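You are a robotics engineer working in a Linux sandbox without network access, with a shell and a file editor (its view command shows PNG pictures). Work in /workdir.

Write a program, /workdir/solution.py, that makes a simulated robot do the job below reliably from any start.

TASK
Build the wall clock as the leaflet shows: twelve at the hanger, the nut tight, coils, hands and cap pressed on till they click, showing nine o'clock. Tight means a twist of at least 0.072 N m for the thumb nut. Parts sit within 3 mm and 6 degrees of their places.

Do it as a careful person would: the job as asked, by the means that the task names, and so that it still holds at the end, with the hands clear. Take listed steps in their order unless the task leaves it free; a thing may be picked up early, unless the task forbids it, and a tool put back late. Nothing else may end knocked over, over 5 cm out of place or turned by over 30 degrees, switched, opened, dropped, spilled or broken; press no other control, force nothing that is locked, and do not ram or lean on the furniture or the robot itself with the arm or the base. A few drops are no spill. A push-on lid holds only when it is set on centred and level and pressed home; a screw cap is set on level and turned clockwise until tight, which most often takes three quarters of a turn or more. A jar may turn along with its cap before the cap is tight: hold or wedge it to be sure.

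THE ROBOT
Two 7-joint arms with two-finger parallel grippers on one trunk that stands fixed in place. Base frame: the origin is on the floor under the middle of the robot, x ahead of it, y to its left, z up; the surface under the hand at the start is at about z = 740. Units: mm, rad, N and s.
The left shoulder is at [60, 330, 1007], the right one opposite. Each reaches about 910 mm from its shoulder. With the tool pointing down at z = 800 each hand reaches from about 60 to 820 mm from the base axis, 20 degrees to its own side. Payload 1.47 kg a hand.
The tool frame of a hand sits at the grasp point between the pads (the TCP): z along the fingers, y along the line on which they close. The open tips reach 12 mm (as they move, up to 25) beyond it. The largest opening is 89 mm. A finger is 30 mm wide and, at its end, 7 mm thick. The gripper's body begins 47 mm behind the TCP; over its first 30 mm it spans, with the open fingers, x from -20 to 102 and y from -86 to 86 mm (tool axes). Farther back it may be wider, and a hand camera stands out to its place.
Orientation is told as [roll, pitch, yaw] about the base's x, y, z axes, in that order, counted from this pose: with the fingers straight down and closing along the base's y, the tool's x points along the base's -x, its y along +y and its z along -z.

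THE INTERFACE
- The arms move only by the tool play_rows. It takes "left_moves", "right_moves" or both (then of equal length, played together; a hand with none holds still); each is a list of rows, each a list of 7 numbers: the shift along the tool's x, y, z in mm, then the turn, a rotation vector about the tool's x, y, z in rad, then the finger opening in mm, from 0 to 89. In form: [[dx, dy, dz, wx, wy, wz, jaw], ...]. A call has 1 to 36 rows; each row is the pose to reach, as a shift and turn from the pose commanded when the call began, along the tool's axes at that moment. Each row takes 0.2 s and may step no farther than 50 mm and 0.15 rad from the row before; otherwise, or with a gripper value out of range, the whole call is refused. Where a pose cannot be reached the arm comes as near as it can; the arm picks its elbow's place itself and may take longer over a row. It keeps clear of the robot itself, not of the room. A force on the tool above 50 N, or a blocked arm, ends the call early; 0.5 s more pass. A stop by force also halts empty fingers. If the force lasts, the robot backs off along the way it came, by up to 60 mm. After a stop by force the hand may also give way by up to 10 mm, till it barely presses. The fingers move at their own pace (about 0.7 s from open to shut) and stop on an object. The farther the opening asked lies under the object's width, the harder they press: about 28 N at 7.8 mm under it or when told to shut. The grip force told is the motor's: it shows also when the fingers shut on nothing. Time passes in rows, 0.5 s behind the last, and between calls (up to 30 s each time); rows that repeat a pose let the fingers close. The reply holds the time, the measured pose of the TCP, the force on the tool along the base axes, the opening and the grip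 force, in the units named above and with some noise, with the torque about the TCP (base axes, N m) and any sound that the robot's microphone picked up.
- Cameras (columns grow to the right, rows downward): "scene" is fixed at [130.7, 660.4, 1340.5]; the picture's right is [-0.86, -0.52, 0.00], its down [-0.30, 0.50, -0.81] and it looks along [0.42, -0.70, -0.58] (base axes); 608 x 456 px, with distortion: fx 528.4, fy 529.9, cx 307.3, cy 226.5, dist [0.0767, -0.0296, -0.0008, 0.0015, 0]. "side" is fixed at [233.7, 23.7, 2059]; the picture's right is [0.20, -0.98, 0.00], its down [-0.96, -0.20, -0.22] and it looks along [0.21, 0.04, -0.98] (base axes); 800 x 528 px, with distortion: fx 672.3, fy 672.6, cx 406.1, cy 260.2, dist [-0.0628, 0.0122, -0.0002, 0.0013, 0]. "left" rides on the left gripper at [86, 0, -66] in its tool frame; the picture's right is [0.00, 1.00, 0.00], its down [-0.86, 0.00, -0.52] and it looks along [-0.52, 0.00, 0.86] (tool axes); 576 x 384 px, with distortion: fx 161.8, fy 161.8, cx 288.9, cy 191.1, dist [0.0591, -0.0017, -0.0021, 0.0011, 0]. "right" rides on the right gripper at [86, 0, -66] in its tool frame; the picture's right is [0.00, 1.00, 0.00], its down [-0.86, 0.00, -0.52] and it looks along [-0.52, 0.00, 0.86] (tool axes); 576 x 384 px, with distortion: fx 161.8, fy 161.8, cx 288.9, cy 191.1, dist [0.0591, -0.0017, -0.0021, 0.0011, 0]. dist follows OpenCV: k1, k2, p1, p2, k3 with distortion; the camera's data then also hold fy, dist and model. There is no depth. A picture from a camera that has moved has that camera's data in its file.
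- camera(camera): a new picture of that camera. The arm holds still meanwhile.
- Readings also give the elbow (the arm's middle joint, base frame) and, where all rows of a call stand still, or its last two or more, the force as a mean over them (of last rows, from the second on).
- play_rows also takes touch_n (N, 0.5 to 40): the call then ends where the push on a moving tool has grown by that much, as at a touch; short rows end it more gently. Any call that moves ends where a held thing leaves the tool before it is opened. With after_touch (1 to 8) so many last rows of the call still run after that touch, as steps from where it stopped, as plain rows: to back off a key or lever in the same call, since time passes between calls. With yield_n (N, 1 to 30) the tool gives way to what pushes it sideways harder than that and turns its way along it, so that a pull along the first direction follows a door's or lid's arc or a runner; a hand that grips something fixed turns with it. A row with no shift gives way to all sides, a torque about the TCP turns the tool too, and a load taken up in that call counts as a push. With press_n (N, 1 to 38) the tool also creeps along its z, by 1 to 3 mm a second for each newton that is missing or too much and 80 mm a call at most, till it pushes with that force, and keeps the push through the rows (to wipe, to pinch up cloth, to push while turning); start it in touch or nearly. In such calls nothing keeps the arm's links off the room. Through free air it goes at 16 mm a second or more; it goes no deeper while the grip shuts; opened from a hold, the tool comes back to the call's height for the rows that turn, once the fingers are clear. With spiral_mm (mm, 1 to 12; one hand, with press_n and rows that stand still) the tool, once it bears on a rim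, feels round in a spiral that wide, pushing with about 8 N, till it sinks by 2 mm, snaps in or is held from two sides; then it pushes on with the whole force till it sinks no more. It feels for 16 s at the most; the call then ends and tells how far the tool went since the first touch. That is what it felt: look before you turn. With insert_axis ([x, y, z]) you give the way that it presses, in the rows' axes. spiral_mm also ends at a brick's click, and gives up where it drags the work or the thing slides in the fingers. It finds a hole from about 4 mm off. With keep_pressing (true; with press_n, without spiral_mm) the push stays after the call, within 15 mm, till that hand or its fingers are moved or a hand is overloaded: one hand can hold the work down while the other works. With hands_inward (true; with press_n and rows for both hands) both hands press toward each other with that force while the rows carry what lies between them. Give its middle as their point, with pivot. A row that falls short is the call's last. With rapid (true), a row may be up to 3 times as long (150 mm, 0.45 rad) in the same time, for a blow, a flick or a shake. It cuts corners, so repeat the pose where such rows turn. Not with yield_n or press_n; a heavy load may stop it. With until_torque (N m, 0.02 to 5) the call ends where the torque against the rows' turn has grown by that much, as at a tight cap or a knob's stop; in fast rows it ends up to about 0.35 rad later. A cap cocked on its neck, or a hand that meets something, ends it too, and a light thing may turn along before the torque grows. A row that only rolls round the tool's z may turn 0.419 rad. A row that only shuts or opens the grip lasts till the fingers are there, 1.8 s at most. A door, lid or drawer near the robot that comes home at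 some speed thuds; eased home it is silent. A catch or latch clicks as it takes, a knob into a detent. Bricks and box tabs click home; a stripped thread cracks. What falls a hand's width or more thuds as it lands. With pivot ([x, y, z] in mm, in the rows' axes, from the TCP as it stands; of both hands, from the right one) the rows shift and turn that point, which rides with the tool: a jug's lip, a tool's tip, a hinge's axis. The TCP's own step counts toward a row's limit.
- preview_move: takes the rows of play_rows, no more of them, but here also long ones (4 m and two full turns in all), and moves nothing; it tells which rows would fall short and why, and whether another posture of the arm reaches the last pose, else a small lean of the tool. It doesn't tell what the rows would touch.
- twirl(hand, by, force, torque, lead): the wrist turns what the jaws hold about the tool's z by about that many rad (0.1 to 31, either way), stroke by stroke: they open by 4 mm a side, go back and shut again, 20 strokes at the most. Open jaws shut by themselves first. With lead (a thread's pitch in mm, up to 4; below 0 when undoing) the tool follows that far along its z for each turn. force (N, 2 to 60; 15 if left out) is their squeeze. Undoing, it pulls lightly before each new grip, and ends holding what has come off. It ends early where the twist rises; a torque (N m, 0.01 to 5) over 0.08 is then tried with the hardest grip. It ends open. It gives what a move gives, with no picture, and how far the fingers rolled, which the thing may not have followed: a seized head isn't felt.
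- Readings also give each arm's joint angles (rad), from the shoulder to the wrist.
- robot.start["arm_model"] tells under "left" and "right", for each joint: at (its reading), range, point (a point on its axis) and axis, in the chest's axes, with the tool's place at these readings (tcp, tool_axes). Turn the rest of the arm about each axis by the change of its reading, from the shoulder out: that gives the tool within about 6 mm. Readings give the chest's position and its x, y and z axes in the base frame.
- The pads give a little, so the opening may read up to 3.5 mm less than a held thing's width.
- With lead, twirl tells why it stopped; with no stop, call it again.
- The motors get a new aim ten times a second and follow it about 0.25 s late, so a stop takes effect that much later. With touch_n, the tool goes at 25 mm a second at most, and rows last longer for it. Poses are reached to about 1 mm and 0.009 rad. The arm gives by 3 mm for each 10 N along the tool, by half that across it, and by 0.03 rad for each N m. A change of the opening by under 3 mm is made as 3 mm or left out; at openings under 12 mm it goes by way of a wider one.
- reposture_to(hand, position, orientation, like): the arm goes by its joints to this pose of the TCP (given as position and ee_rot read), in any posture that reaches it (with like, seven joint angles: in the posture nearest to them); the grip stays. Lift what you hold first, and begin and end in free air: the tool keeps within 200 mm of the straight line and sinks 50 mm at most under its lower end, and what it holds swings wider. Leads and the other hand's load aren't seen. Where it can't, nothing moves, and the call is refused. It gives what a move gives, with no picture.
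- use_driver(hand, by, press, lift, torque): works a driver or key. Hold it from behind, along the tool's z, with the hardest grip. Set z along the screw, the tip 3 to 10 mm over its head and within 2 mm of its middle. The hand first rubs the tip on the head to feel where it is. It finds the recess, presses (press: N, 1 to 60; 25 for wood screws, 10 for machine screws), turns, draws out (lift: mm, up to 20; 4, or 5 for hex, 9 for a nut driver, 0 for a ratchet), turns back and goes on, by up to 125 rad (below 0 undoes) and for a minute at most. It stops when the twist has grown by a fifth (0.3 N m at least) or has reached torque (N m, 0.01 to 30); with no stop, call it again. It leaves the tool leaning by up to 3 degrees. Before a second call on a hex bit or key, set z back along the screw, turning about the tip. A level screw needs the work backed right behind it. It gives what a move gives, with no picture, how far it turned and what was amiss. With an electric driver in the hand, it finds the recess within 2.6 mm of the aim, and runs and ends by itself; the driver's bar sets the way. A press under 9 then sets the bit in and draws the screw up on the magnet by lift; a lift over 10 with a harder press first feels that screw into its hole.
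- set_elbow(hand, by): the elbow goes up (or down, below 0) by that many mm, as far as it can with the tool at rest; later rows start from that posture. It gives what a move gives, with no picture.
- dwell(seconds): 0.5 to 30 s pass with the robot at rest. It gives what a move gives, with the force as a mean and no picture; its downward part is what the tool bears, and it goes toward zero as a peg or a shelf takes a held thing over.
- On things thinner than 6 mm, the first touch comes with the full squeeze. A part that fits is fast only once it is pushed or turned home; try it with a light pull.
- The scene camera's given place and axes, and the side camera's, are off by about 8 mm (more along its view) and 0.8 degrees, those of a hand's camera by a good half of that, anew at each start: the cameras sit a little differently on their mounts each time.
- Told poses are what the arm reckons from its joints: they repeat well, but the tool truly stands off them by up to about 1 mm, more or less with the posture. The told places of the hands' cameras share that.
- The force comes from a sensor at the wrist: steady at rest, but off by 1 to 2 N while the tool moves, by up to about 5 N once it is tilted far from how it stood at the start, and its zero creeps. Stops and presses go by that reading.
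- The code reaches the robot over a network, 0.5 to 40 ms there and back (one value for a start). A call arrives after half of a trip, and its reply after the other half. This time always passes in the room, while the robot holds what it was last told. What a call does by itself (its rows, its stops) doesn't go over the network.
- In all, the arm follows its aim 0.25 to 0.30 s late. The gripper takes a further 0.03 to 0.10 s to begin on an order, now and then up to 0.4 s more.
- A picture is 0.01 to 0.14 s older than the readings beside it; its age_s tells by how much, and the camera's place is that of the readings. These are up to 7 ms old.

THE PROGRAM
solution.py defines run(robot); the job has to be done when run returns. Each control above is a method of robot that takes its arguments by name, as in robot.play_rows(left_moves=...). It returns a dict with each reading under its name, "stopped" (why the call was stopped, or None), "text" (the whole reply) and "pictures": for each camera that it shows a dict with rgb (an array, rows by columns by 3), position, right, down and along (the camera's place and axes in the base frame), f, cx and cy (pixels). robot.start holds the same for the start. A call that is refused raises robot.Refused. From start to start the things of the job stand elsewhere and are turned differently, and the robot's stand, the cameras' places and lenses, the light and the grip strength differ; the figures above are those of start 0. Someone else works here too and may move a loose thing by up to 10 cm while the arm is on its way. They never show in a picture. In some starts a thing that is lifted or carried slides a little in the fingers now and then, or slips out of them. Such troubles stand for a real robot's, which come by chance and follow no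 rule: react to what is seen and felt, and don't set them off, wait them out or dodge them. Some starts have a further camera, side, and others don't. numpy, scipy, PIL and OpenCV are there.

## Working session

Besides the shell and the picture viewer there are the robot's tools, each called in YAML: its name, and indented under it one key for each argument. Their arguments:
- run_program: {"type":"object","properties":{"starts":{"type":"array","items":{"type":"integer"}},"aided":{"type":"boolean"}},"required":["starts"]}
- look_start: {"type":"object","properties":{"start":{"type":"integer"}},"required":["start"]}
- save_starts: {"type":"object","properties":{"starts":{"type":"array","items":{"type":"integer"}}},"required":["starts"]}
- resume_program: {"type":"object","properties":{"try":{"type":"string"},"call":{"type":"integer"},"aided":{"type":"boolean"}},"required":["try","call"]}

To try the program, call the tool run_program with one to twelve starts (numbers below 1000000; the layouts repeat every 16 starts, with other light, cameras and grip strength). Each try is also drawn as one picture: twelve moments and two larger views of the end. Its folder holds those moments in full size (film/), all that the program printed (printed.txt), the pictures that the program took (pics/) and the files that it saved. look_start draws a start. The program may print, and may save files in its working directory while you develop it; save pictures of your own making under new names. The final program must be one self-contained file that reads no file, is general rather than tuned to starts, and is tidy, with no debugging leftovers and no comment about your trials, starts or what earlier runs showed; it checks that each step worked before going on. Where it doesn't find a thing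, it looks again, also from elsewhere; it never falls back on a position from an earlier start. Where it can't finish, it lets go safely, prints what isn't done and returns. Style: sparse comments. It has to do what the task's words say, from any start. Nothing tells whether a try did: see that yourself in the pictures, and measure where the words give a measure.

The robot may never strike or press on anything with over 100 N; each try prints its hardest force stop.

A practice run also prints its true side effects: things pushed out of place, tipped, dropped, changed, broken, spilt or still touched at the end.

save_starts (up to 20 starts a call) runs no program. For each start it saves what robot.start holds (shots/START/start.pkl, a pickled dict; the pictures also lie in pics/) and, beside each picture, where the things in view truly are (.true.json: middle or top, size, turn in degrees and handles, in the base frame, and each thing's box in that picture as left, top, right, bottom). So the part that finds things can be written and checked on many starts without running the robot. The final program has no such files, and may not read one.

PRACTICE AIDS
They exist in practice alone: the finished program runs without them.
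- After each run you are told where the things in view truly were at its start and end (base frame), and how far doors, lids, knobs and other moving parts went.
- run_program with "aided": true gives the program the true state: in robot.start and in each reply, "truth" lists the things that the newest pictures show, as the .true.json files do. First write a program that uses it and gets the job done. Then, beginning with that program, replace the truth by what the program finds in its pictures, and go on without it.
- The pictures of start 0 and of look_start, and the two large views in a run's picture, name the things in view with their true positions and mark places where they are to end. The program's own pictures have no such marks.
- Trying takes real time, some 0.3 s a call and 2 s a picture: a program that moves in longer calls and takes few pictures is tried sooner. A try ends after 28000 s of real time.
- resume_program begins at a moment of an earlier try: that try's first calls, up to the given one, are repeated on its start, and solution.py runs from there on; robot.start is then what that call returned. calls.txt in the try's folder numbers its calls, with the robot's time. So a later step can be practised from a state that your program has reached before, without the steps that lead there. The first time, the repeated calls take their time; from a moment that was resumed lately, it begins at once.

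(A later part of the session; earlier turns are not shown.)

```bash
cd /workdir && cat p3_view.py p4_arm.py
```

```text
def sample(image, pixels):
    flat = np.asarray(pixels, np.float32).reshape(-1, 2)
    padded = np.vstack([flat, np.zeros((-len(flat) % 512, 2), np.float32)]).reshape(-1, 512, 2)
    values = cv2.remap(image, padded, None, cv2.INTER_LINEAR, borderMode=cv2.BORDER_REPLICATE)
    return values.reshape(-1, *image.shape[2:])[:len(flat)].reshape(np.shape(pixels)[:-1] + image.shape[2:])


def finger_hulls(jaw):
    half, tip = jaw / 2, tip_depth(jaw)
    blocks = [(16.5, [(half - 0.5, tip), (half + 7.5, tip), (half - 0.5, tip - 40), (half + 7.5, tip - 40)]),
              (13, [(half + 7, tip - 12), (half + 13, tip - 14), (half + 3, tip - 42), (half + 15, tip - 42)]),
              (18, [(half + 2, tip - 36), (half + 16, tip - 34), (half + 24, tip - 58), (64, -70), (9, -70)]),
              (28, [(0, -46), (50, -46), (0, -70), (50, -70)])]
    return [vec(*[(x, side * y, z) for y, z in corners for x in (-width, width)])
            for side in (1, -1) for width, corners in blocks]


class View:
    def __init__(self, picture, tcp, tool, jaw, mount):
        self.rgb = np.asarray(picture["rgb"])[..., :3].astype(np.float32)
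        self.focal = vec(picture["f"], picture.get("fy", picture["f"]))
        self.centre = vec(picture["cx"], picture["cy"])
        self.dist = np.asarray(picture.get("dist", np.zeros(5)), float)
        self.tcp, self.tool, self.jaw = tcp, tool, jaw
        self.set_mount(mount)

    def set_mount(self, mount):
        self.place = self.tcp + self.tool @ (LENS_PLACE + mount[:3])
        self.axes = self.tool @ spin(mount[3:6]) @ LENS_AXES
        self.open = np.zeros(self.rgb.shape[:2], np.uint8)
        self.open[4:-4, 4:-4] = 1
        for hull in finger_hulls(self.jaw):
            pixels = cv2.convexHull(np.int32(self.project(self.tcp + hull @ self.tool.T) * 16))
            cv2.fillConvexPoly(self.open, pixels, 0, shift=4)

    def project(self, points):
        local = (points - self.place) @ self.axes
        depth = np.maximum(local[..., 2], 1e-3)
        x, y = np.clip(local[..., 0] / depth, -3, 3), np.clip(local[..., 1] / depth, -3, 3)
        k1, k2, p1, p2, k3 = self.dist
        r2 = np.minimum(x * x + y * y, 9.0)
        gain = 1 + r2 * (k1 + r2 * (k2 + r2 * k3))
        u = x * gain + 2 * p1 * x * y + p2 * (r2 + 2 * x * x)
        v = y * gain + p1 * (r2 + 2 * y * y) + 2 * p2 * x * y
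        return np.stack([u, v], -1) * self.focal + self.centre

    def rays(self, pixels):
        flat = (np.asarray(pixels, float).reshape(-1, 1, 2) - self.centre) / self.focal
        flat = cv2.undistortPointsIter(flat, np.eye(3), self.dist, None, None, (3, 30, 1e-7)).reshape(-1, 2)
        return unit(np.c_[flat, np.ones(len(flat))] @ self.axes.T).reshape(np.shape(pixels)[:-1] + (3,))

    def sees(self, points):
        """Whether points are in the picture and not behind a finger."""
        return sample(self.open, self.project(points)) > 0

    def colours(self, points):
        return sample(self.rgb, self.project(points))

    @cached_property
    def tensor(self):
        """Squared relative contrast by doubled direction, at twice the picture's size."""
        fine = cv2.GaussianBlur(cv2.resize(self.rgb, None, fx=2, fy=2, interpolation=cv2.INTER_CUBIC), (0, 0), 1.1)
        light = cv2.GaussianBlur(fine.mean(2), (0, 0), 6) + 20
        fine = cv2.transform(fine, np.float32([[0.33, 0.33, 0.33], [CH, 0, -CH], [-CH / 2, CH, -CH / 2]]))
        gx, gy = cv2.Sobel(fine, -1, 1, 0) / 4, cv2.Sobel(fine, -1, 0, 1) / 4
        return np.dstack([(gx * gx - gy * gy).sum(2), 2 * (gx * gy).sum(2)]) / light[..., None] ** 2

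    @cached_property
    def soft_tensor(self):
        size = np.linalg.norm(self.tensor, axis=-1, keepdims=True)
        return cv2.resize(cv2.GaussianBlur(self.tensor / (size + 4 * E0 ** 2), (0, 0), 1.5), None, fx=0.5, fy=0.5)

    def edge_normals(self, points, tangents):
        pixels = self.project(points)
        along = unit(self.project(points + 0.3 * tangents) - pixels + 1e-9)
        x, y = along[:, 1], -along[:, 0]
        return pixels, np.c_[x, y], np.c_[x * x - y * y, 2 * x * y]

    def edge_offsets(self, points, tangents, reach):
        """For each model edge point: the way across the edge, how far along it the picture's edge lies
        (mm), the pixels per mm, and how clear that edge is (0 to 1)."""
        across = unit(np.cross(points - self.place, tangents))
        pixels, normal, twice = self.edge_normals(points, tangents)
        scale = ((self.project(points + 0.3 * across) - pixels) * normal).sum(-1) / 0.3
        steps = np.arange(-math.ceil(reach * 3) - 1, math.ceil(reach * 3) + 2) / 2
        tensor = sample(self.tensor, 2 * (pixels[:, None] + steps[:, None] * normal[:, None]) + 0.5)
        energy = np.sqrt(np.maximum((tensor * twice[:, None]).sum(-1), 0))
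        before, middle, after = energy[:, :-2], energy[:, 1:-1], energy[:, 2:]
        peak = (middle > before) & (middle >= after)
        places = steps[1:-1] + 0.25 * (after - before) / np.maximum(2 * middle - before - after, 1e-9) * peak
        clear = peak * middle ** 2 / (middle ** 2 + E0 ** 2)
        best = np.arange(len(points)), (clear * middle ** 0.3 * np.exp(-0.5 * (places / reach) ** 2)).argmax(1)
        return across * np.sign(scale)[:, None], places[best] / np.abs(scale), np.abs(scale), clear[best]


CH, E0 = 0.8, 0.04
FINGER_EDGES = np.vstack([line((-14.4, 0.27, -20), (-14.4, 0.27, -7), 1), line((-10, 0.3, -1.15), (9, 0.3, -1.15), 1),
                          line((16, 3, -2.6), (16, 5.5, -2.6), 1), line((16, 6.8, -5), (16, 6.8, -13), 1)])


def edge_terms(view, points, tangents, reach):
    """Least-squares terms in pixels: the move of a point across its edge, the miss, and a weight."""
    across, offset, scale, clear = view.edge_offsets(points, tangents, reach)
    return across * scale[:, None], offset * scale, clear / (1 + (2 * offset * scale / reach) ** 2)


def seen_edges(body, view, others=()):
    points, tangents = body.edges(view.place)
    keep = view.sees(points)
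    for other in others:
        keep &= ~other.hides(points, view.place)
    return points[keep], tangents[keep]


FREE = np.eye(6)
SHIFTS, FLAT = FREE[:3], FREE[[0, 1, 5]]


def fit(body, views, reaches=(3, 2, 1.2, 0.8), freedom=FREE, others=()):
    """Draws the body's edges onto those in the pictures; freedom's rows are the allowed shifts and turns."""
    for reach in reaches:
        middle = body.middle
        normal, push, agree, count = np.diag([1, 1, 1, 60, 60, 60]) * 0.5 / reach, np.zeros(6), 0.0, 1e-9
        for view in views:
            points, tangents = seen_edges(body, view, others)
            if len(points) > 3:
                across, miss, weight = edge_terms(view, points, tangents, reach)
                jac = np.c_[across, np.cross(points - middle, across)]
                normal, push = normal + jac.T @ (jac * weight[:, None]), push + jac.T @ (weight * miss)
                agree, count = agree + weight.sum(), count + len(points)
        step = freedom.T @ np.linalg.solve(freedom @ normal @ freedom.T, freedom @ push)
        body.axes = spin(step[3:]) @ body.axes
        body.p = body.p + middle + step[:3] - body.middle
        body.score = agree / count
    return body


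def finger_points(view):
    rows = np.vstack([(FINGER_EDGES + vec(0, view.jaw / 2, tip_depth(view.jaw), 0, 0, 0)) * vec(1, side, 1, 1, side, 1)
                      for side in (1, -1)])
    return view.tcp + rows[:, :3] @ view.tool.T, rows[:, 3:] @ view.tool.T


def calibrate(mount, finger_views, dial=None, dial_views=()):
    """The camera's shift and turn on its mount, from the fingers' outlines and the dial's holes."""
    stiff = np.r_[[0.04] * 3, [1.2e4] * 3, 0, 0, 0.5, 0] + 1e-6
    for reach in ((8, 6, 4) if dial is None else ()) + (2.5, 2, 1.5, 1, 0.8):
        normal = np.diag(stiff)
        push = -stiff * np.r_[mount, 0, 0, dial.p[2] - FACE_LEVEL if dial else 0, 0]
        for view in [*finger_views, *dial_views]:
            view.set_mount(mount)
            on_dial = view in dial_views
            points, tangents = seen_edges(dial, view) if on_dial else finger_points(view)
            if len(points):
                across, miss, weight = edge_terms(view, points, tangents, reach)
                moved = np.c_[across, np.cross(points - dial.p, across)[:, 2]] if on_dial else np.zeros((len(miss), 4))
                jac = np.c_[-across @ view.tool, -np.cross(points - view.place, across) @ view.tool, moved]
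                weight = weight * (0.3 if on_dial else 1.0)
                normal, push = normal + jac.T @ (jac * weight[:, None]), push + jac.T @ (weight * miss)
        step = np.linalg.solve(normal, push)
        mount = mount + step[:6]
        if dial:
            dial.p, dial.axes = dial.p + step[6:9], spin(step[9] * UP) @ dial.axes
    return mount


FACE_LEVEL = 762.0
class Arm:
    def __init__(self, robot, side):
        self.robot, self.side = robot, side
        self.chain = Chain(robot.start, side)
        self.shoulder = self.chain.points[0]
        self.mount = np.zeros(7)
        self.jaw = 89.0
        self.read(robot.start)

    def read(self, reply, path=None):
        """Takes in a reply. Rows count from the commanded pose, so that is tracked beside the reached one."""
        self.reply = reply
        self.p = np.array(reply[self.side + "_position"], float)
        self.axes = Rotation.from_euler("xyz", reply[self.side + "_ee_rot"]).as_matrix() @ DOWN
        self.width = reply[self.side + "_gripper_width"]
        self.force = np.array(reply[self.side + "_force"], float)
        self.q = np.array(reply[self.side + "_joint angles"], float)
        aim = None
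        if path and "out of reach" not in reply["text"]:
            aim = path[-1]
            if reply["stopped"]:
                fine = [pose for a, b in zip(path, path[1:]) for pose in straight(a, b, 0.25)]
                aim = min(fine, key=lambda pose: np.linalg.norm(pose[0] - self.p))
        if aim is None or np.linalg.norm(aim[0] - self.p) > 2.5:
            self.aim, self.aim_axes, self.doubt = self.p, self.axes, 1.0
        elif np.linalg.norm(aim[0] - path[0][0]) > 0.3 or len(path) == 1:
            share = self.doubt / (self.doubt + 1)
            self.aim = aim[0] + share * (self.p - aim[0])
            self.aim_axes = spin(share * spin_of(self.axes @ aim[1].T)) @ aim[1]
            self.doubt = share + 0.03
        else:
            self.aim, self.aim_axes = aim
        return reply

    def play(self, poses, jaw=None, **options):
        self.jaw = self.jaw if jaw is None else float(np.clip(jaw, 0, 89))
        rows = [[*map(float, self.aim_axes.T @ (p - self.aim)), *map(float, spin_of(self.aim_axes.T @ axes)), self.jaw]
                for p, axes in poses]
        path = None if "press_n" in options else [(self.aim, self.aim_axes)] + poses
        return self.read(self.robot.play_rows(**{self.side + "_moves": rows}, **options), path)

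    def follow(self, poses, jaw=None, **options):
        while poses:
            count = min(36, len(poses))
            for k, (_, axes) in enumerate(poses[:count]):
                if np.linalg.norm(spin_of(self.aim_axes.T @ axes)) > 2.8:
                    count = k
                    break
            reply = self.play(poses[:count], jaw, **options)
            poses = poses[count:]
            if reply["stopped"]:
                break
        return reply

    def move(self, p=None, axes=None, jaw=None, step=40.0, hold=0, **options):
        goal = (self.aim if p is None else p, self.aim_axes if axes is None else axes)
        return self.follow(straight((self.aim, self.aim_axes), goal, step) + [goal] * hold, jaw, **options)

    def perch(self, p, axes, height):
        """A reachable pose above the given one, drawn toward the shoulder where need be."""
        inward = unit((self.shoulder - p) * vec(1, 1, 0))
        for back in (0, 20, 40, 70, 110, -30, -60):
            high = vec(p[0], p[1], max(p[2], height)) + back * inward
            q = self.chain.posture(high, axes)
            if q is not None:
                return high, q
        return vec(p[0], p[1], max(p[2], height)), self.q

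    def travel(self, p, axes, height=890.0, jaw=None):
        """Up, over by the joints, and down, so that the wrist never turns through its stop."""
        first, q0 = self.perch(self.aim, self.aim_axes, height)
        last, q1 = self.perch(p, axes, height)
        if abs(self.q[2]) > 0.45 or np.abs(self.q - q0)[[0, 4, 6]].max() > 0.9:
            self.move(first)
            self.reposture(first, self.aim_axes, q0)
        poses = straight((self.aim, self.aim_axes), (first, self.aim_axes))
        for share in np.linspace(0, 1, 2 + int(np.abs(q1 - q0).max() / 0.4))[1:-1]:
            points, _, tool = self.chain.forward(q0 + share * (q1 - q0))
            poses += straight(poses[-1], (vec(*points[7, :2], max(points[7, 2], min(first[2], last[2]))), tool))
        poses += straight(poses[-1], (last, axes))
        self.follow(poses + straight(poses[-1], (p, axes)), jaw)

    def reposture(self, p, axes, q):
        angles = Rotation.from_matrix(axes @ DOWN).as_euler("xyz")
        reply = self.robot.reposture_to(hand=self.side, position=p.tolist(), orientation=angles.tolist(), like=q.tolist())
        self.doubt = 0.2
        self.read(reply, [(p, axes)])

    def look(self):
        picture = self.robot.camera(camera=self.side)["pictures"][self.side]
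        return View(picture, self.p, self.axes, self.width, self.mount)
```

```bash
cd /workdir && cat p5_find.py t3.py s7.py devlog.py h.py
```

```text
class Plan:
    """A grid over the table onto which pictures are redrawn as seen from above."""

    def __init__(self, centre, yaw, xs, ys, cell, level):
        x, y = np.meshgrid(np.arange(*xs, cell), np.arange(*ys, cell), indexing="ij")
        self.points = centre * vec(1, 1, 0) + np.stack([x, y, 0 * x], -1) @ spin(UP * yaw).T
        self.points[..., 2] = level(self.points)
        self.cell = cell

    def redraw(self, view, blockers=()):
        """Log colours, and a weight that is 0 where the view doesn't show the surface."""
        rays = view.place - self.points
        valid = view.sees(self.points) & (rays[..., 2] > 0.45 * np.linalg.norm(rays, axis=-1))
        for body in blockers:
            near = valid & (np.linalg.norm((self.points - body.p)[..., :2], axis=-1) < 220)
            climb = rays[near] / rays[near][:, 2:]
            valid[near] = np.min([body.distance(self.points[near] + rise * climb) for rise in range(0, 56, 7)], 0) > 4
        weight = valid * (rays[..., 2] / np.linalg.norm(rays, axis=-1)) ** 4 / np.linalg.norm(rays, axis=-1)
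        return np.log(view.colours(self.points) + 12), weight

    def blend(self, views):
        drawn = [self.redraw(view) for view in views]
        total = sum(weight for _, weight in drawn)
        return sum(image * weight[..., None] for image, weight in drawn) / (total[..., None] + 1e-12), total > 0

    def largest(self, mask, close=5):
        mask = cv2.morphologyEx(mask.astype(np.uint8), cv2.MORPH_CLOSE, np.ones((close, close)))
        count, labels, stats, _ = cv2.connectedComponentsWithStats(cv2.morphologyEx(mask, cv2.MORPH_OPEN, np.ones((3, 3))))
        return self.points[labels == 1 + stats[1:, 4].argmax()] if count > 1 else np.zeros((0, 3))


def tones(image):
    """Brightness, warmth and greenness of log colours."""
    red, green, blue = np.moveaxis(image, -1, 0)
    return np.stack([(red + green + blue) / 3, red - blue, green - (red + blue) / 2], -1).astype(np.float32)


def contrast(image, valid, cell):
    """How far each cell's tones stand off the surface around it, and that surface's tones."""
    nearest = ndimage.distance_transform_edt(~valid, return_distances=False, return_indices=True)
    rough = cv2.GaussianBlur(image * valid[..., None], (0, 0), 8 / cell) / (
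        cv2.GaussianBlur(valid.astype(np.float32), (0, 0), 8 / cell)[..., None] + 1e-9)
    filled = np.where(valid[..., None], image, rough[tuple(nearest)])
    coded = np.uint8(np.clip((filled - vec(2.4, 2.4, 2.4)) * 78, 0, 255))
    ground = tones(cv2.medianBlur(coded, int(24 / cell) * 2 + 1) / 78 + 2.4)
    seen = cv2.GaussianBlur(tones(filled), (0, 0), 0.7)
    gains = vec(1.0, 1.5, 2.0)
    gap = np.linalg.norm((seen - ground) * gains, axis=-1)
    for axis in (0, 1):
        stride = round(9 / cell)
        stripe = np.median([np.take(seen, np.clip(np.arange(seen.shape[axis]) + k * stride, 0, seen.shape[axis] - 1), axis)
                            for k in range(-7, 8)], 0)
        gap = np.minimum(gap, np.linalg.norm((seen - stripe) * gains, axis=-1) * 1.2)
    return gap, seen, ground


# Darkness, least warmth, contrast 5 to 10 mm out, and darkness of the middle.
LOOKS = {"coil": (-0.22, 0.3, 0.45, -0.05), "nut": (-0.48, 0.62, 0.56, -0.8), "cap": (-0.13, 0.17, 0.17, 0.05),
         "hour": (-0.6, -0.8, 0.55, -0.8), "minute": (-0.85, 0.08, 0.4, -0.85)}


class Spot(Body):
    def __init__(self, p, strength, look):
        super().__init__("spot", p)
        self.strength = strength
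        self.unlike = {kind: np.linalg.norm((look - LOOKS[kind]) / vec(0.15, 0.17, 0.1, 0.25)) for kind in LOOKS}


def find_spots(plan, views, blockers, least=0.14):
    total, stand, seen, offs = 1e-12, 0, 0, 0
    for view in views:
        image, weight = plan.redraw(view, blockers)
        if not weight.any():
            continue
        gap, tone, ground = contrast(image, weight > 0, plan.cell)
        weight = weight * cv2.erode(np.uint8(weight > 0), np.ones((3, 3)))
        total, stand = total + weight, stand + weight * np.minimum(gap, 0.6)
        seen, offs = seen + weight[..., None] * tone, offs + weight[..., None] * (tone - ground)
    stand, seen, offs = stand / total, seen / total[..., None], offs / total[..., None]
    smooth = cv2.GaussianBlur(stand, (0, 0), 4 / plan.cell)
    peaks = (smooth == ndimage.maximum_filter(smooth, int(11 / plan.cell) * 2 + 1)) & (smooth > least)
    spots = []
    for index in map(tuple, np.argwhere(peaks)):
        away = np.linalg.norm((plan.points - plan.points[index])[..., :2], axis=-1)
        weight = stand ** 2 * (away < 13)
        p = (plan.points * weight[..., None]).sum((0, 1)) / weight.sum()
        away = np.linalg.norm((plan.points - p)[..., :2], axis=-1)
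        disc, ring = away < 8, (away > 5) & (away < 10)
        look = vec(np.percentile(offs[disc, 0], 25), np.percentile(seen[disc, 1], 20), np.median(stand[ring]),
                   np.median(offs[away < 3, 0]))
        spots.append(Spot(vec(*p[:2], plan.points[index][2] - 4), smooth[index], look))
    return spots


def slide(body, views, shifts, others=()):
    """Moves the body by whichever shift lays its edges best on the pictures' and scores it."""
    total, count = np.zeros(len(shifts)), 1e-9
    for view in views:
        points, tangents = seen_edges(body, view, others)
        if len(points) > 3:
            every = 1 + len(points) // 150
            points, tangents = points[::every], tangents[::every]
            pixels, _, twice = view.edge_normals(points, tangents)
            rates = np.stack([view.project(points + axis) - view.project(points - axis) for axis in np.eye(3) / 2])
            found = sample(view.soft_tensor, pixels + np.tensordot(shifts, rates, 1))
            total += np.maximum(np.einsum("spk,pk->sp", found, np.float32(twice)), 0).sum(1)
            count += len(points)
    body.p, body.score = body.p + shifts[total.argmax()], total.max() / count
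    return body


def grid(span, step, heights=(0,)):
    steps = np.arange(-span, span + 0.01, step)
    return vec(*[(x, y, z) for x in steps for y in steps for z in heights if math.hypot(x, y) <= 1.1 * span])


def resting(kind, axes, centre, level):
    body = Body(kind, 0 * UP, axes)
    body.p = vec(*(centre - body.middle)[:2], level - body.skin()[:, 2].min())
    return body


def tipped_axes(tilts, around):
    return [leaning(towards, rad(tilt)) for tilt in tilts
            for towards in np.linspace(0, 2 * math.pi, 1 + int(around * math.sin(rad(tilt))), endpoint=False)]


def colour_cue(body, views):
    """Credit for a dark hole and a pale pearl wherever this pose would show them, a debit where they are missing."""
    credit = 0.0
    for view in views:
        def tone(points):
            return np.median(tones(np.log(view.colours(points) + 12)), 0)

        eye = unit(view.place - body.p)
        facing = -eye @ body.axes[:, 2]
        if body.kind in ("coil", "cap") and facing > 0.2 and view.sees(body.p):
            inner, outer = (1.3, 7) if body.kind == "coil" else (0.6, 3.3)
            hole, ring = (tone(body.world(circle(0 * UP, r)[:, :3]))[0] for r in (inner, outer))
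            credit += min(1, facing / 0.6) * np.clip((ring - hole - 0.12) / 0.3, -0.6, 1)
        pearl = body.world(11.9 * UP)
        if body.kind == "coil" and facing < 0.2 and view.sees(pearl):
            patch = tones(np.log(view.colours(np.vstack([circle(pearl, r, eye)[:, :3] for r in (1.5, 3)])) + 12))
            wood = tone(body.world(circle(8 * UP, 8)[:, :3]))
            credit += np.clip((wood[1] - np.percentile(patch[:, 1], 75) - 0.06) / 0.15, -1, 1)
    return 0.15 * credit / len(views)


def hand_guesses(kind, centre, level, views):
    """Carves the dark or blue thing out of the space by the views, and lays the hand along it either way round."""
    cells = vec(*centre[:2], level) + np.stack(np.meshgrid(*[np.arange(-48, 48, 1.5)] * 2, np.arange(-11, 45, 1.5)), -1)
    votes = np.zeros(cells.shape[:3])
    for view in views:
        tone = tones(np.log(view.rgb + 12))
        ground = np.median(sample(tone, view.project(vec(*centre[:2], level) + grid(30, 5)))[:, 0])
        mask = tone[..., 1] < -0.45 if kind == "hour" else (tone[..., 0] < ground - 0.55) & (abs(tone[..., 1]) < 0.45)
        pixels = view.project(cells)
        shown = sample(view.open, pixels) > 0
        votes += np.where(shown, np.where(sample(np.uint8(mask), pixels) > 0, 1, -9), 0)
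    labels, count = ndimage.label(votes >= 2, np.ones((3, 3, 3)))
    near = labels[(np.linalg.norm((cells - centre)[..., :2], axis=-1) < 14) & (labels > 0)]
    if len(near) < 20:
        return []
    cloud = cells[labels == np.bincount(near).argmax()]
    along = np.linalg.svd(cloud - cloud.mean(0), full_matrices=False)[2][0]
    guesses = []
    for way in (along, -along):
        hub = cloud.mean(0) + way * (np.percentile((cloud - cloud.mean(0)) @ way, 2) + 6)
        side = unit(np.cross(UP, way))
        for roll in (0, 25, -25, 60, -60, 100, -100, 150, -150, 180):
            axes = np.c_[way, side, np.cross(way, side)] @ spin(vec(rad(roll), 0, 0))
            guesses.append(Body(kind, hub - 3 * axes[:, 2], axes))
    return guesses


def settle(body, views, freedom, others):
    fit(body, views, (2.5, 1.8, 1.2), freedom, others)
    again = slide(body.copy(), views, grid(1.5, 0.5, (-1, -0.5, 0, 0.5, 1) if freedom[:, 2].any() else (0,)), others)
    both = [fit(one, views, (1.2, 0.8, 0.8), freedom, others) for one in (body, again)]
    return max(both, key=lambda one: one.score)


def locate(kind, centre, views, level_at, others=()):
    """The pose of such a part near centre that the views bear out best; its score tells how well."""
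    levels = sorted(set(level_at(centre + grid(14, 7))))
    heights = sorted({0, levels[0] - levels[-1], *np.arange(0, levels[0] - levels[-1], -2.5)})
    if kind in ("hour", "minute"):
        guesses, shifts = hand_guesses(kind, centre, levels[-1], views), grid(3, 1, (-2, -1, 0, 1, 2))
    elif kind == "movement":
        guesses = [resting(kind, spin(UP * rad(yaw)), centre, levels[-1]) for yaw in range(0, 360, 5)]
        shifts = grid(15, 1.5, {0, heights[0]})
    else:
        tilts = {"coil": (0, 20, 40, 90, 120, 140, 160), "nut": (0, 20, 40, 65, 90), "cap": (0, 180)}[kind]
        guesses, shifts = [resting(kind, axes, centre, levels[-1]) for axes in tipped_axes(tilts, 15)], grid(9, 1.3, heights)
    for body in guesses:
        slide(body, views, shifts, others)
        body.score += colour_cue(body, views)
    guesses.sort(key=lambda body: -body.score)
    fitted = [settle(body.copy(), views, SHIFTS if kind == "cap" else FREE, others) for body in guesses[:6]]
    if kind == "cap":
        middle = max(fitted, key=lambda body: body.score).middle
        fitted = [fit(Body(kind, middle - 5 * axes[:, 2], axes), views, (0.8, 0.8), SHIFTS, others)
                  for axes in tipped_axes(range(45, 181, 15), 20)]
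    fitted = [body for body in fitted if body.tilt > rad(9)]
    for guess in sorted(guesses, key=lambda body: body.tilt > 0.3)[:3 if kind in ("movement", "hour", "minute") else 1]:
        for level in set(level_at(guess.middle + grid(3, 3))):
            flat = slide(Body(kind, vec(*guess.p[:2], level), spin(UP * guess.yaw)), views, grid(4, 0.8), others)
            flat = settle(flat, views, FLAT, others)
            flat.score = fit(flat.copy(), views, (0.8, 0.8), SHIFTS, others).score + 0.025
            fitted.append(flat)
    for body in fitted:
        skin = body.skin()
        gap = (skin[:, 2] - level_at(skin)).min()
        body.score += colour_cue(body, views) - 0.03 * max(0, gap - 0.8) - 0.01 * max(0, -gap - 1.5)
    return sorted(fitted, key=lambda body: -body.score)
import pickle, glob, re, sys, os, time
os.chdir('/workdir')
for _f in sorted(glob.glob('p[1-9]_*.py')): exec(compile(open(_f).read(),_f,'exec'))
np.set_printoptions(precision=2,suppress=True,linewidth=170)
DATA={2:'007_start2',**{s:f'008_start{s}' for s in (0,1,3,4,6,7,11,13,14,15)}}
def lv(run,n,mounts=None):
    r=pickle.load(open(f'runs/{run}/c{n:03d}.pkl','rb'))
    side=list(r['pictures'])[0]; p=r['pictures'][side]
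    if side not in('left','right'): return None
    R=Rotation.from_euler('xyz',r[side+'_ee_rot']).as_matrix()@DOWN; t=np.array(r[side+'_position'])
    v=View(p,t,R,r[side+'_gripper_width'],mounts[side] if mounts else np.zeros(6)); v.truth=r.get('truth'); v.tag=r.get('tag'); v.side=side; v.n=n
    return v
def views(run,mounts=None,tag=None):
    out=[]
    for l in open(f'runs/{run}/log.txt'):
        w=l.split()
        if w[1]=='camera' and w[2] in('left','right') and (tag is None or tag in l): out.append(lv(run,int(w[0]),mounts))
    return out
def group(vs):
    g={}
    for v in vs:
        if isinstance(v.tag,tuple): g.setdefault((v.tag[0],tuple(v.tag[1])),[]).append(v)
    return g
def montage(ims, cols, path='v/a.png'):
    h=max(i.shape[0] for i in ims); w=max(i.shape[1] for i in ims); rows=(len(ims)+cols-1)//cols
    o=np.zeros((rows*h,cols*w,3),np.uint8)
    for k,i in enumerate(ims): o[(k//cols)*h:(k//cols)*h+i.shape[0],(k%cols)*w:(k%cols)*w+i.shape[1]]=np.clip(i,0,255)
    cv2.imwrite(path,o[:,:,::-1])
def zoom(v,c,half,S,pts=(),gamma=1.0,text=None):
    u0,v0=np.clip(np.round(v.project(np.array(c,float))).astype(int),0,[576,384])-half
    pad=cv2.copyMakeBorder(v.rgb,200,200,200,200,0)
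    im=np.clip(cv2.resize(pad[v0+200:v0+200+2*half,u0+200:u0+200+2*half],None,fx=S,fy=S,interpolation=cv2.INTER_CUBIC),0,255)
    im=(255*(im/255.)**gamma).astype(np.uint8)
    cols=[(255,0,0),(0,0,255),(255,0,255),(0,200,255),(255,255,0),(0,255,0)]
    for k,P in enumerate(pts):
        for uv in (v.project(np.array(P,float).reshape(-1,3))-[u0,v0]+0.5)*S-0.5: cv2.circle(im,tuple(np.round(uv).astype(int)),1,cols[k%6],-1)
    if text: cv2.putText(im,str(text),(2,11),0,0.4,(255,255,0),1)
    return im
def elev(v,c,z0,z1,half,S,gamma=1.0):
    d=v.place-np.array([c[0],c[1],0]); d[2]=0; d=unit(d); e=np.cross(UP,d)
    a,b=np.meshgrid(np.arange(-half,half,1/S),np.arange(z1,z0,-1/S))
    uv=v.project(vec(c[0],c[1],0)+a[...,None]*e+b[...,None]*UP).astype(np.float32)
    im=(255*(np.clip(cv2.remap(v.rgb,uv[...,0],uv[...,1],cv2.INTER_CUBIC),0,255)/255)**gamma).astype(np.uint8)
    for z in range(z0,z1):
        if z%2==0:
            for y in range(-half+half%2,half,2): cv2.circle(im,(int((y+half)*S),int((z1-z)*S)),2 if (z%10==0 or y==0) else 1,(255,0,0) if z%10==0 else (0,0,255),-1)
    return im
MOUNTS=pickle.load(open('mounts.pkl','rb'))
KIND={'hour coil':'coil','thumb nut':'nut','pearl cap':'cap','hour hand':'hour','minute hand':'minute','clock movement':'movement'}
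def true_body(t):
    k=KIND[t['name']]; yaw=rad(t['yaw'])+{'hour':math.pi,'minute':math.pi/2,'movement':math.pi/2}.get(k,0)
    off={'hour':12.5,'minute':20,'movement':-8}.get(k,0)
    return Body(k,vec(*t['centre'][:2],t['foot_top_z'][0])-off*heading(yaw),spin(UP*yaw))
def truth_of(vs,name,c):
    ts=[t for v in vs for t in v.truth if t['name']==name]
    return min(ts,key=lambda t:np.linalg.norm(np.array(t['centre'])-c)) if ts else None
def ortho(v,b,z,xs,ys,S,gamma=0.7):
    x,y=np.meshgrid(np.arange(xs[0],xs[1],1/S),np.arange(ys[1],ys[0],-1/S))
    uv=v.project(b.world(np.stack([x,y,z+0*x],-1))).astype(np.float32)
    im=(255*(np.clip(cv2.remap(v.rgb,uv[...,0],uv[...,1],cv2.INTER_CUBIC),0,255)/255)**gamma).astype(np.uint8)
    for xx in range(xs[0],xs[1],2):
        for yy in range(ys[0],ys[1],2): cv2.circle(im,(int((xx-xs[0])*S),int((ys[1]-yy)*S)),1 if xx%10==0 or yy==0 else 0,(255,0,0),-1)
    return im
exec(open('/workdir/t3.py').read())
ims=[]; want=sys.argv[1].split(','); show=len(sys.argv)>2
for s in DATA:
    for name in [n for n in KIND if KIND[n] in want]:
      for (nm,c),vs in group(views(DATA[s],MOUNTS[s],"('"+name)).items():
        t=truth_of(vs,name,c); k=KIND[name]
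        if t is None or len(vs)<2: continue
        if k=='coil' and t['tilt']<5 and t['foot_top_z'][0]>750 and s>2: continue
        bt=[t for v in views(DATA[s],None,'survey')[:1] for t in v.truth if t['name']=='green work board'][0]
        board=Body('board',(*bt['centre'][:2],752)); lev=lambda P:np.where(board.distance(P*[1,1,0]+[0,0,746])<0,752,740)
        t0=time.time()
        plan=Plan(np.array(c),0,(-70,70),(-70,70),1.0,lambda P:lev(P)+4)
        spots=find_spots(plan,vs,[]); sp=min(spots,key=lambda q:np.linalg.norm((q.p-t['centre'])[:2])+3*q.unlike[k])
        t1=time.time(); r=locate(k,sp.p,vs,lev,[board])
        if not r: print(s,k,'NONE'); continue
        b=r[0]; ctr=b.world({'coil':(0,0,8.2),'nut':(0,0,4),'cap':(0,0,5.7),'hour':(12.5,0,3.5),'minute':(20,0,3.5)}[k]*np.ones(3))
        alt=[x for x in r if x.axes[:,2]@b.axes[:,2]<0.8]
        print(s,k,'spot',(sp.p-t['centre'])[:2].round(),'%.2f %s %.1f'%(sp.strength,min(sp.unlike,key=sp.unlike.get),sp.unlike[k]),'err',(ctr-t['centre']).round(1),'tilt',t['tilt'],round(57.3*b.tilt),'sc %.2f'%b.score,'alt',[(round(57.3*x.tilt),round(float(x.score),2)) for x in alt[:2]],'%.1f %.1f'%(t1-t0,time.time()-t1))
        if show: ims+=[zoom(v,b.middle,24,5,[seen_edges(b,v)[0]],gamma=0.7,text=(s,t['tilt'])) for v in vs]
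if show: montage(ims,6)


import pickle as _pickle
_ARM_MODEL = {'left': {'at': [0.47176, -0.10681, 0.03508, 2.03174, 0.00401, 1.21632, -2.63597], 'range': [[-3.05433, 3.05433], [-2.02458, 2.05949], [-3.05433, 3.05433], [-0.05236, 3.15905], [-3.05433, 3.05433], [-1.65806, 3.10669], [-3.05433, 3.05433]], 'point': [[60.0, 330.0, 0.0], [60.0, 330.0, 0.0], [32.2, 344.2, 291.3], [77.8, 318.8, 296.9], [382.3, 150.0, 250.8], [382.3, 150.0, 250.8], [448.8, 113.2, 153.8]], 'axis': [[0.0, 0.0, -1.0], [0.4545, 0.8908, 0.0], [0.0949, -0.0484, -0.9943], [0.4853, 0.8743, 0.0037], [-0.8207, 0.454, 0.3469], [0.4841, 0.875, 0.0], [-0.0002, 0.0001, 1.0]], 'slides': [False, False, False, False, False, False, False], 'tcp': [448.8, 113.2, 4.0], 'tool_axes': [[-1.0, -0.0003, -0.0002], [-0.0003, 1.0, -0.0001], [0.0002, -0.0001, -1.0]]}, 'right': {'at': [1.71636, -0.81629, -1.17286, 2.0272, -0.73775, 1.52193, -2.4014], 'range': [[-3.05433, 3.05433], [-2.02458, 2.05949], [-3.05433, 3.05433], [-0.05236, 3.15905], [-3.05433, 3.05433], [-1.65806, 3.10669], [-3.05433, 3.05433]], 'point': [[60.0, -330.0, 0.0], [60.0, -330.0, 0.0], [91.0, -541.2, 200.7], [136.8, -520.4, 215.5], [426.7, -326.3, 256.2], [426.7, -326.3, 256.2], [482.8, -275.1, 159.2]], 'axis': [[0.0, 0.0, 1.0], [-0.9894, -0.1451, 0.0], [0.1057, -0.7209, 0.685], [-0.475, 0.5686, 0.6716], [0.7376, 0.6735, -0.0485], [-0.6743, 0.7385, -0.0002], [0.0003, 0.0001, -1.0]], 'slides': [False, False, False, False, False, False, False], 'tcp': [482.9, -275.1, 9.4], 'tool_axes': [[-1.0, 0.0001, -0.0003], [0.0001, 1.0, 0.0001], [0.0003, 0.0001, -1.0]]}}
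class _Log:
    def __init__(s, robot):
        s._r = robot; s.start = dict(robot.start); s.start.setdefault('arm_model', _ARM_MODEL); s.Refused = robot.Refused; s.n = 0; s.tag = None; s.last = robot.start; s.k = 0; s.log = open('log.txt', 'w')
    def __getattr__(s, name):
        f = getattr(s._r, name)
        def call(**kw):
            r = f(**kw); s.n += 1
            if name == 'camera':
                s.k += 1
                _pickle.dump(dict(s.last, pictures=r['pictures'], truth=r.get('truth'), tag=s.tag), open('c%03d.pkl' % s.n, 'wb'))
                print(s.n, 'camera', kw['camera'], s.tag, file=s.log); return r
            if 'left_position' in r: s.last = r
            short = ' '.join('%s=%s' % (k.replace('_moves', ''), np.round(v, 2).tolist() if isinstance(v, (list, float)) and 'moves' not in k else v if 'moves' not in k else (len(v), [round(x, 2) for x in v[-1]])) for k, v in kw.items() if k != 'like')
            std = ('t:', 'left_', 'right_', 'chest', 'left joints', 'right joints')
            extra = [l for l in r['text'].split('\n') if not l.split(':')[0].endswith(('position', 'rot', 'force', 'torque', 'width', 'angles', 'elbow', 'axes', 'z of', 'truth')) and not l.startswith('t:')]
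            side = 'right' if ('right_moves' in kw or 'right' in (kw.get('hand'), kw.get('camera'))) else 'left'
            print(s.n, name, short, '->', r.get('t'), *[r.get(side + k) for k in ('_position', '_ee_rot', '_force', '_ft_torque', '_gripper_width', '_gripper_force')], extra, file=s.log, flush=True)
            return r
        return call
_run = run
def run(robot):
    _run(_Log(robot))

def setup(robot):
    global L, Rr, C, shot, truth, say
    L, Rr = Arm(robot, 'left'), Arm(robot, 'right'); L.jaw = L.width
    np.set_printoptions(precision=2, suppress=True, linewidth=150)
    C = lambda t: np.array(t['centre'], float)
    def shot(tag):
        robot.tag = tag; return L.look()
    def truth(name, near=None, cam='left'):
        r = robot.camera(camera=cam)
        ts = [t for t in r['truth'] if t['name'] == name and (near is None or np.linalg.norm((C(t)-near)[:2]) < 30)]
        print('   ', name, [(t['centre'], t['yaw'], t['tilt'], t['foot_top_z']) for t in ts]); return ts[0] if ts else None
    def say(tag):
        print(tag, L.reply['t'], L.p, L.force, L.reply['left_ft_torque'], L.width, [l for l in L.reply['text'].split('\n') if not l.startswith(('t:', 'left_', 'right_', 'chest', 'left joints', 'right joints'))])
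```

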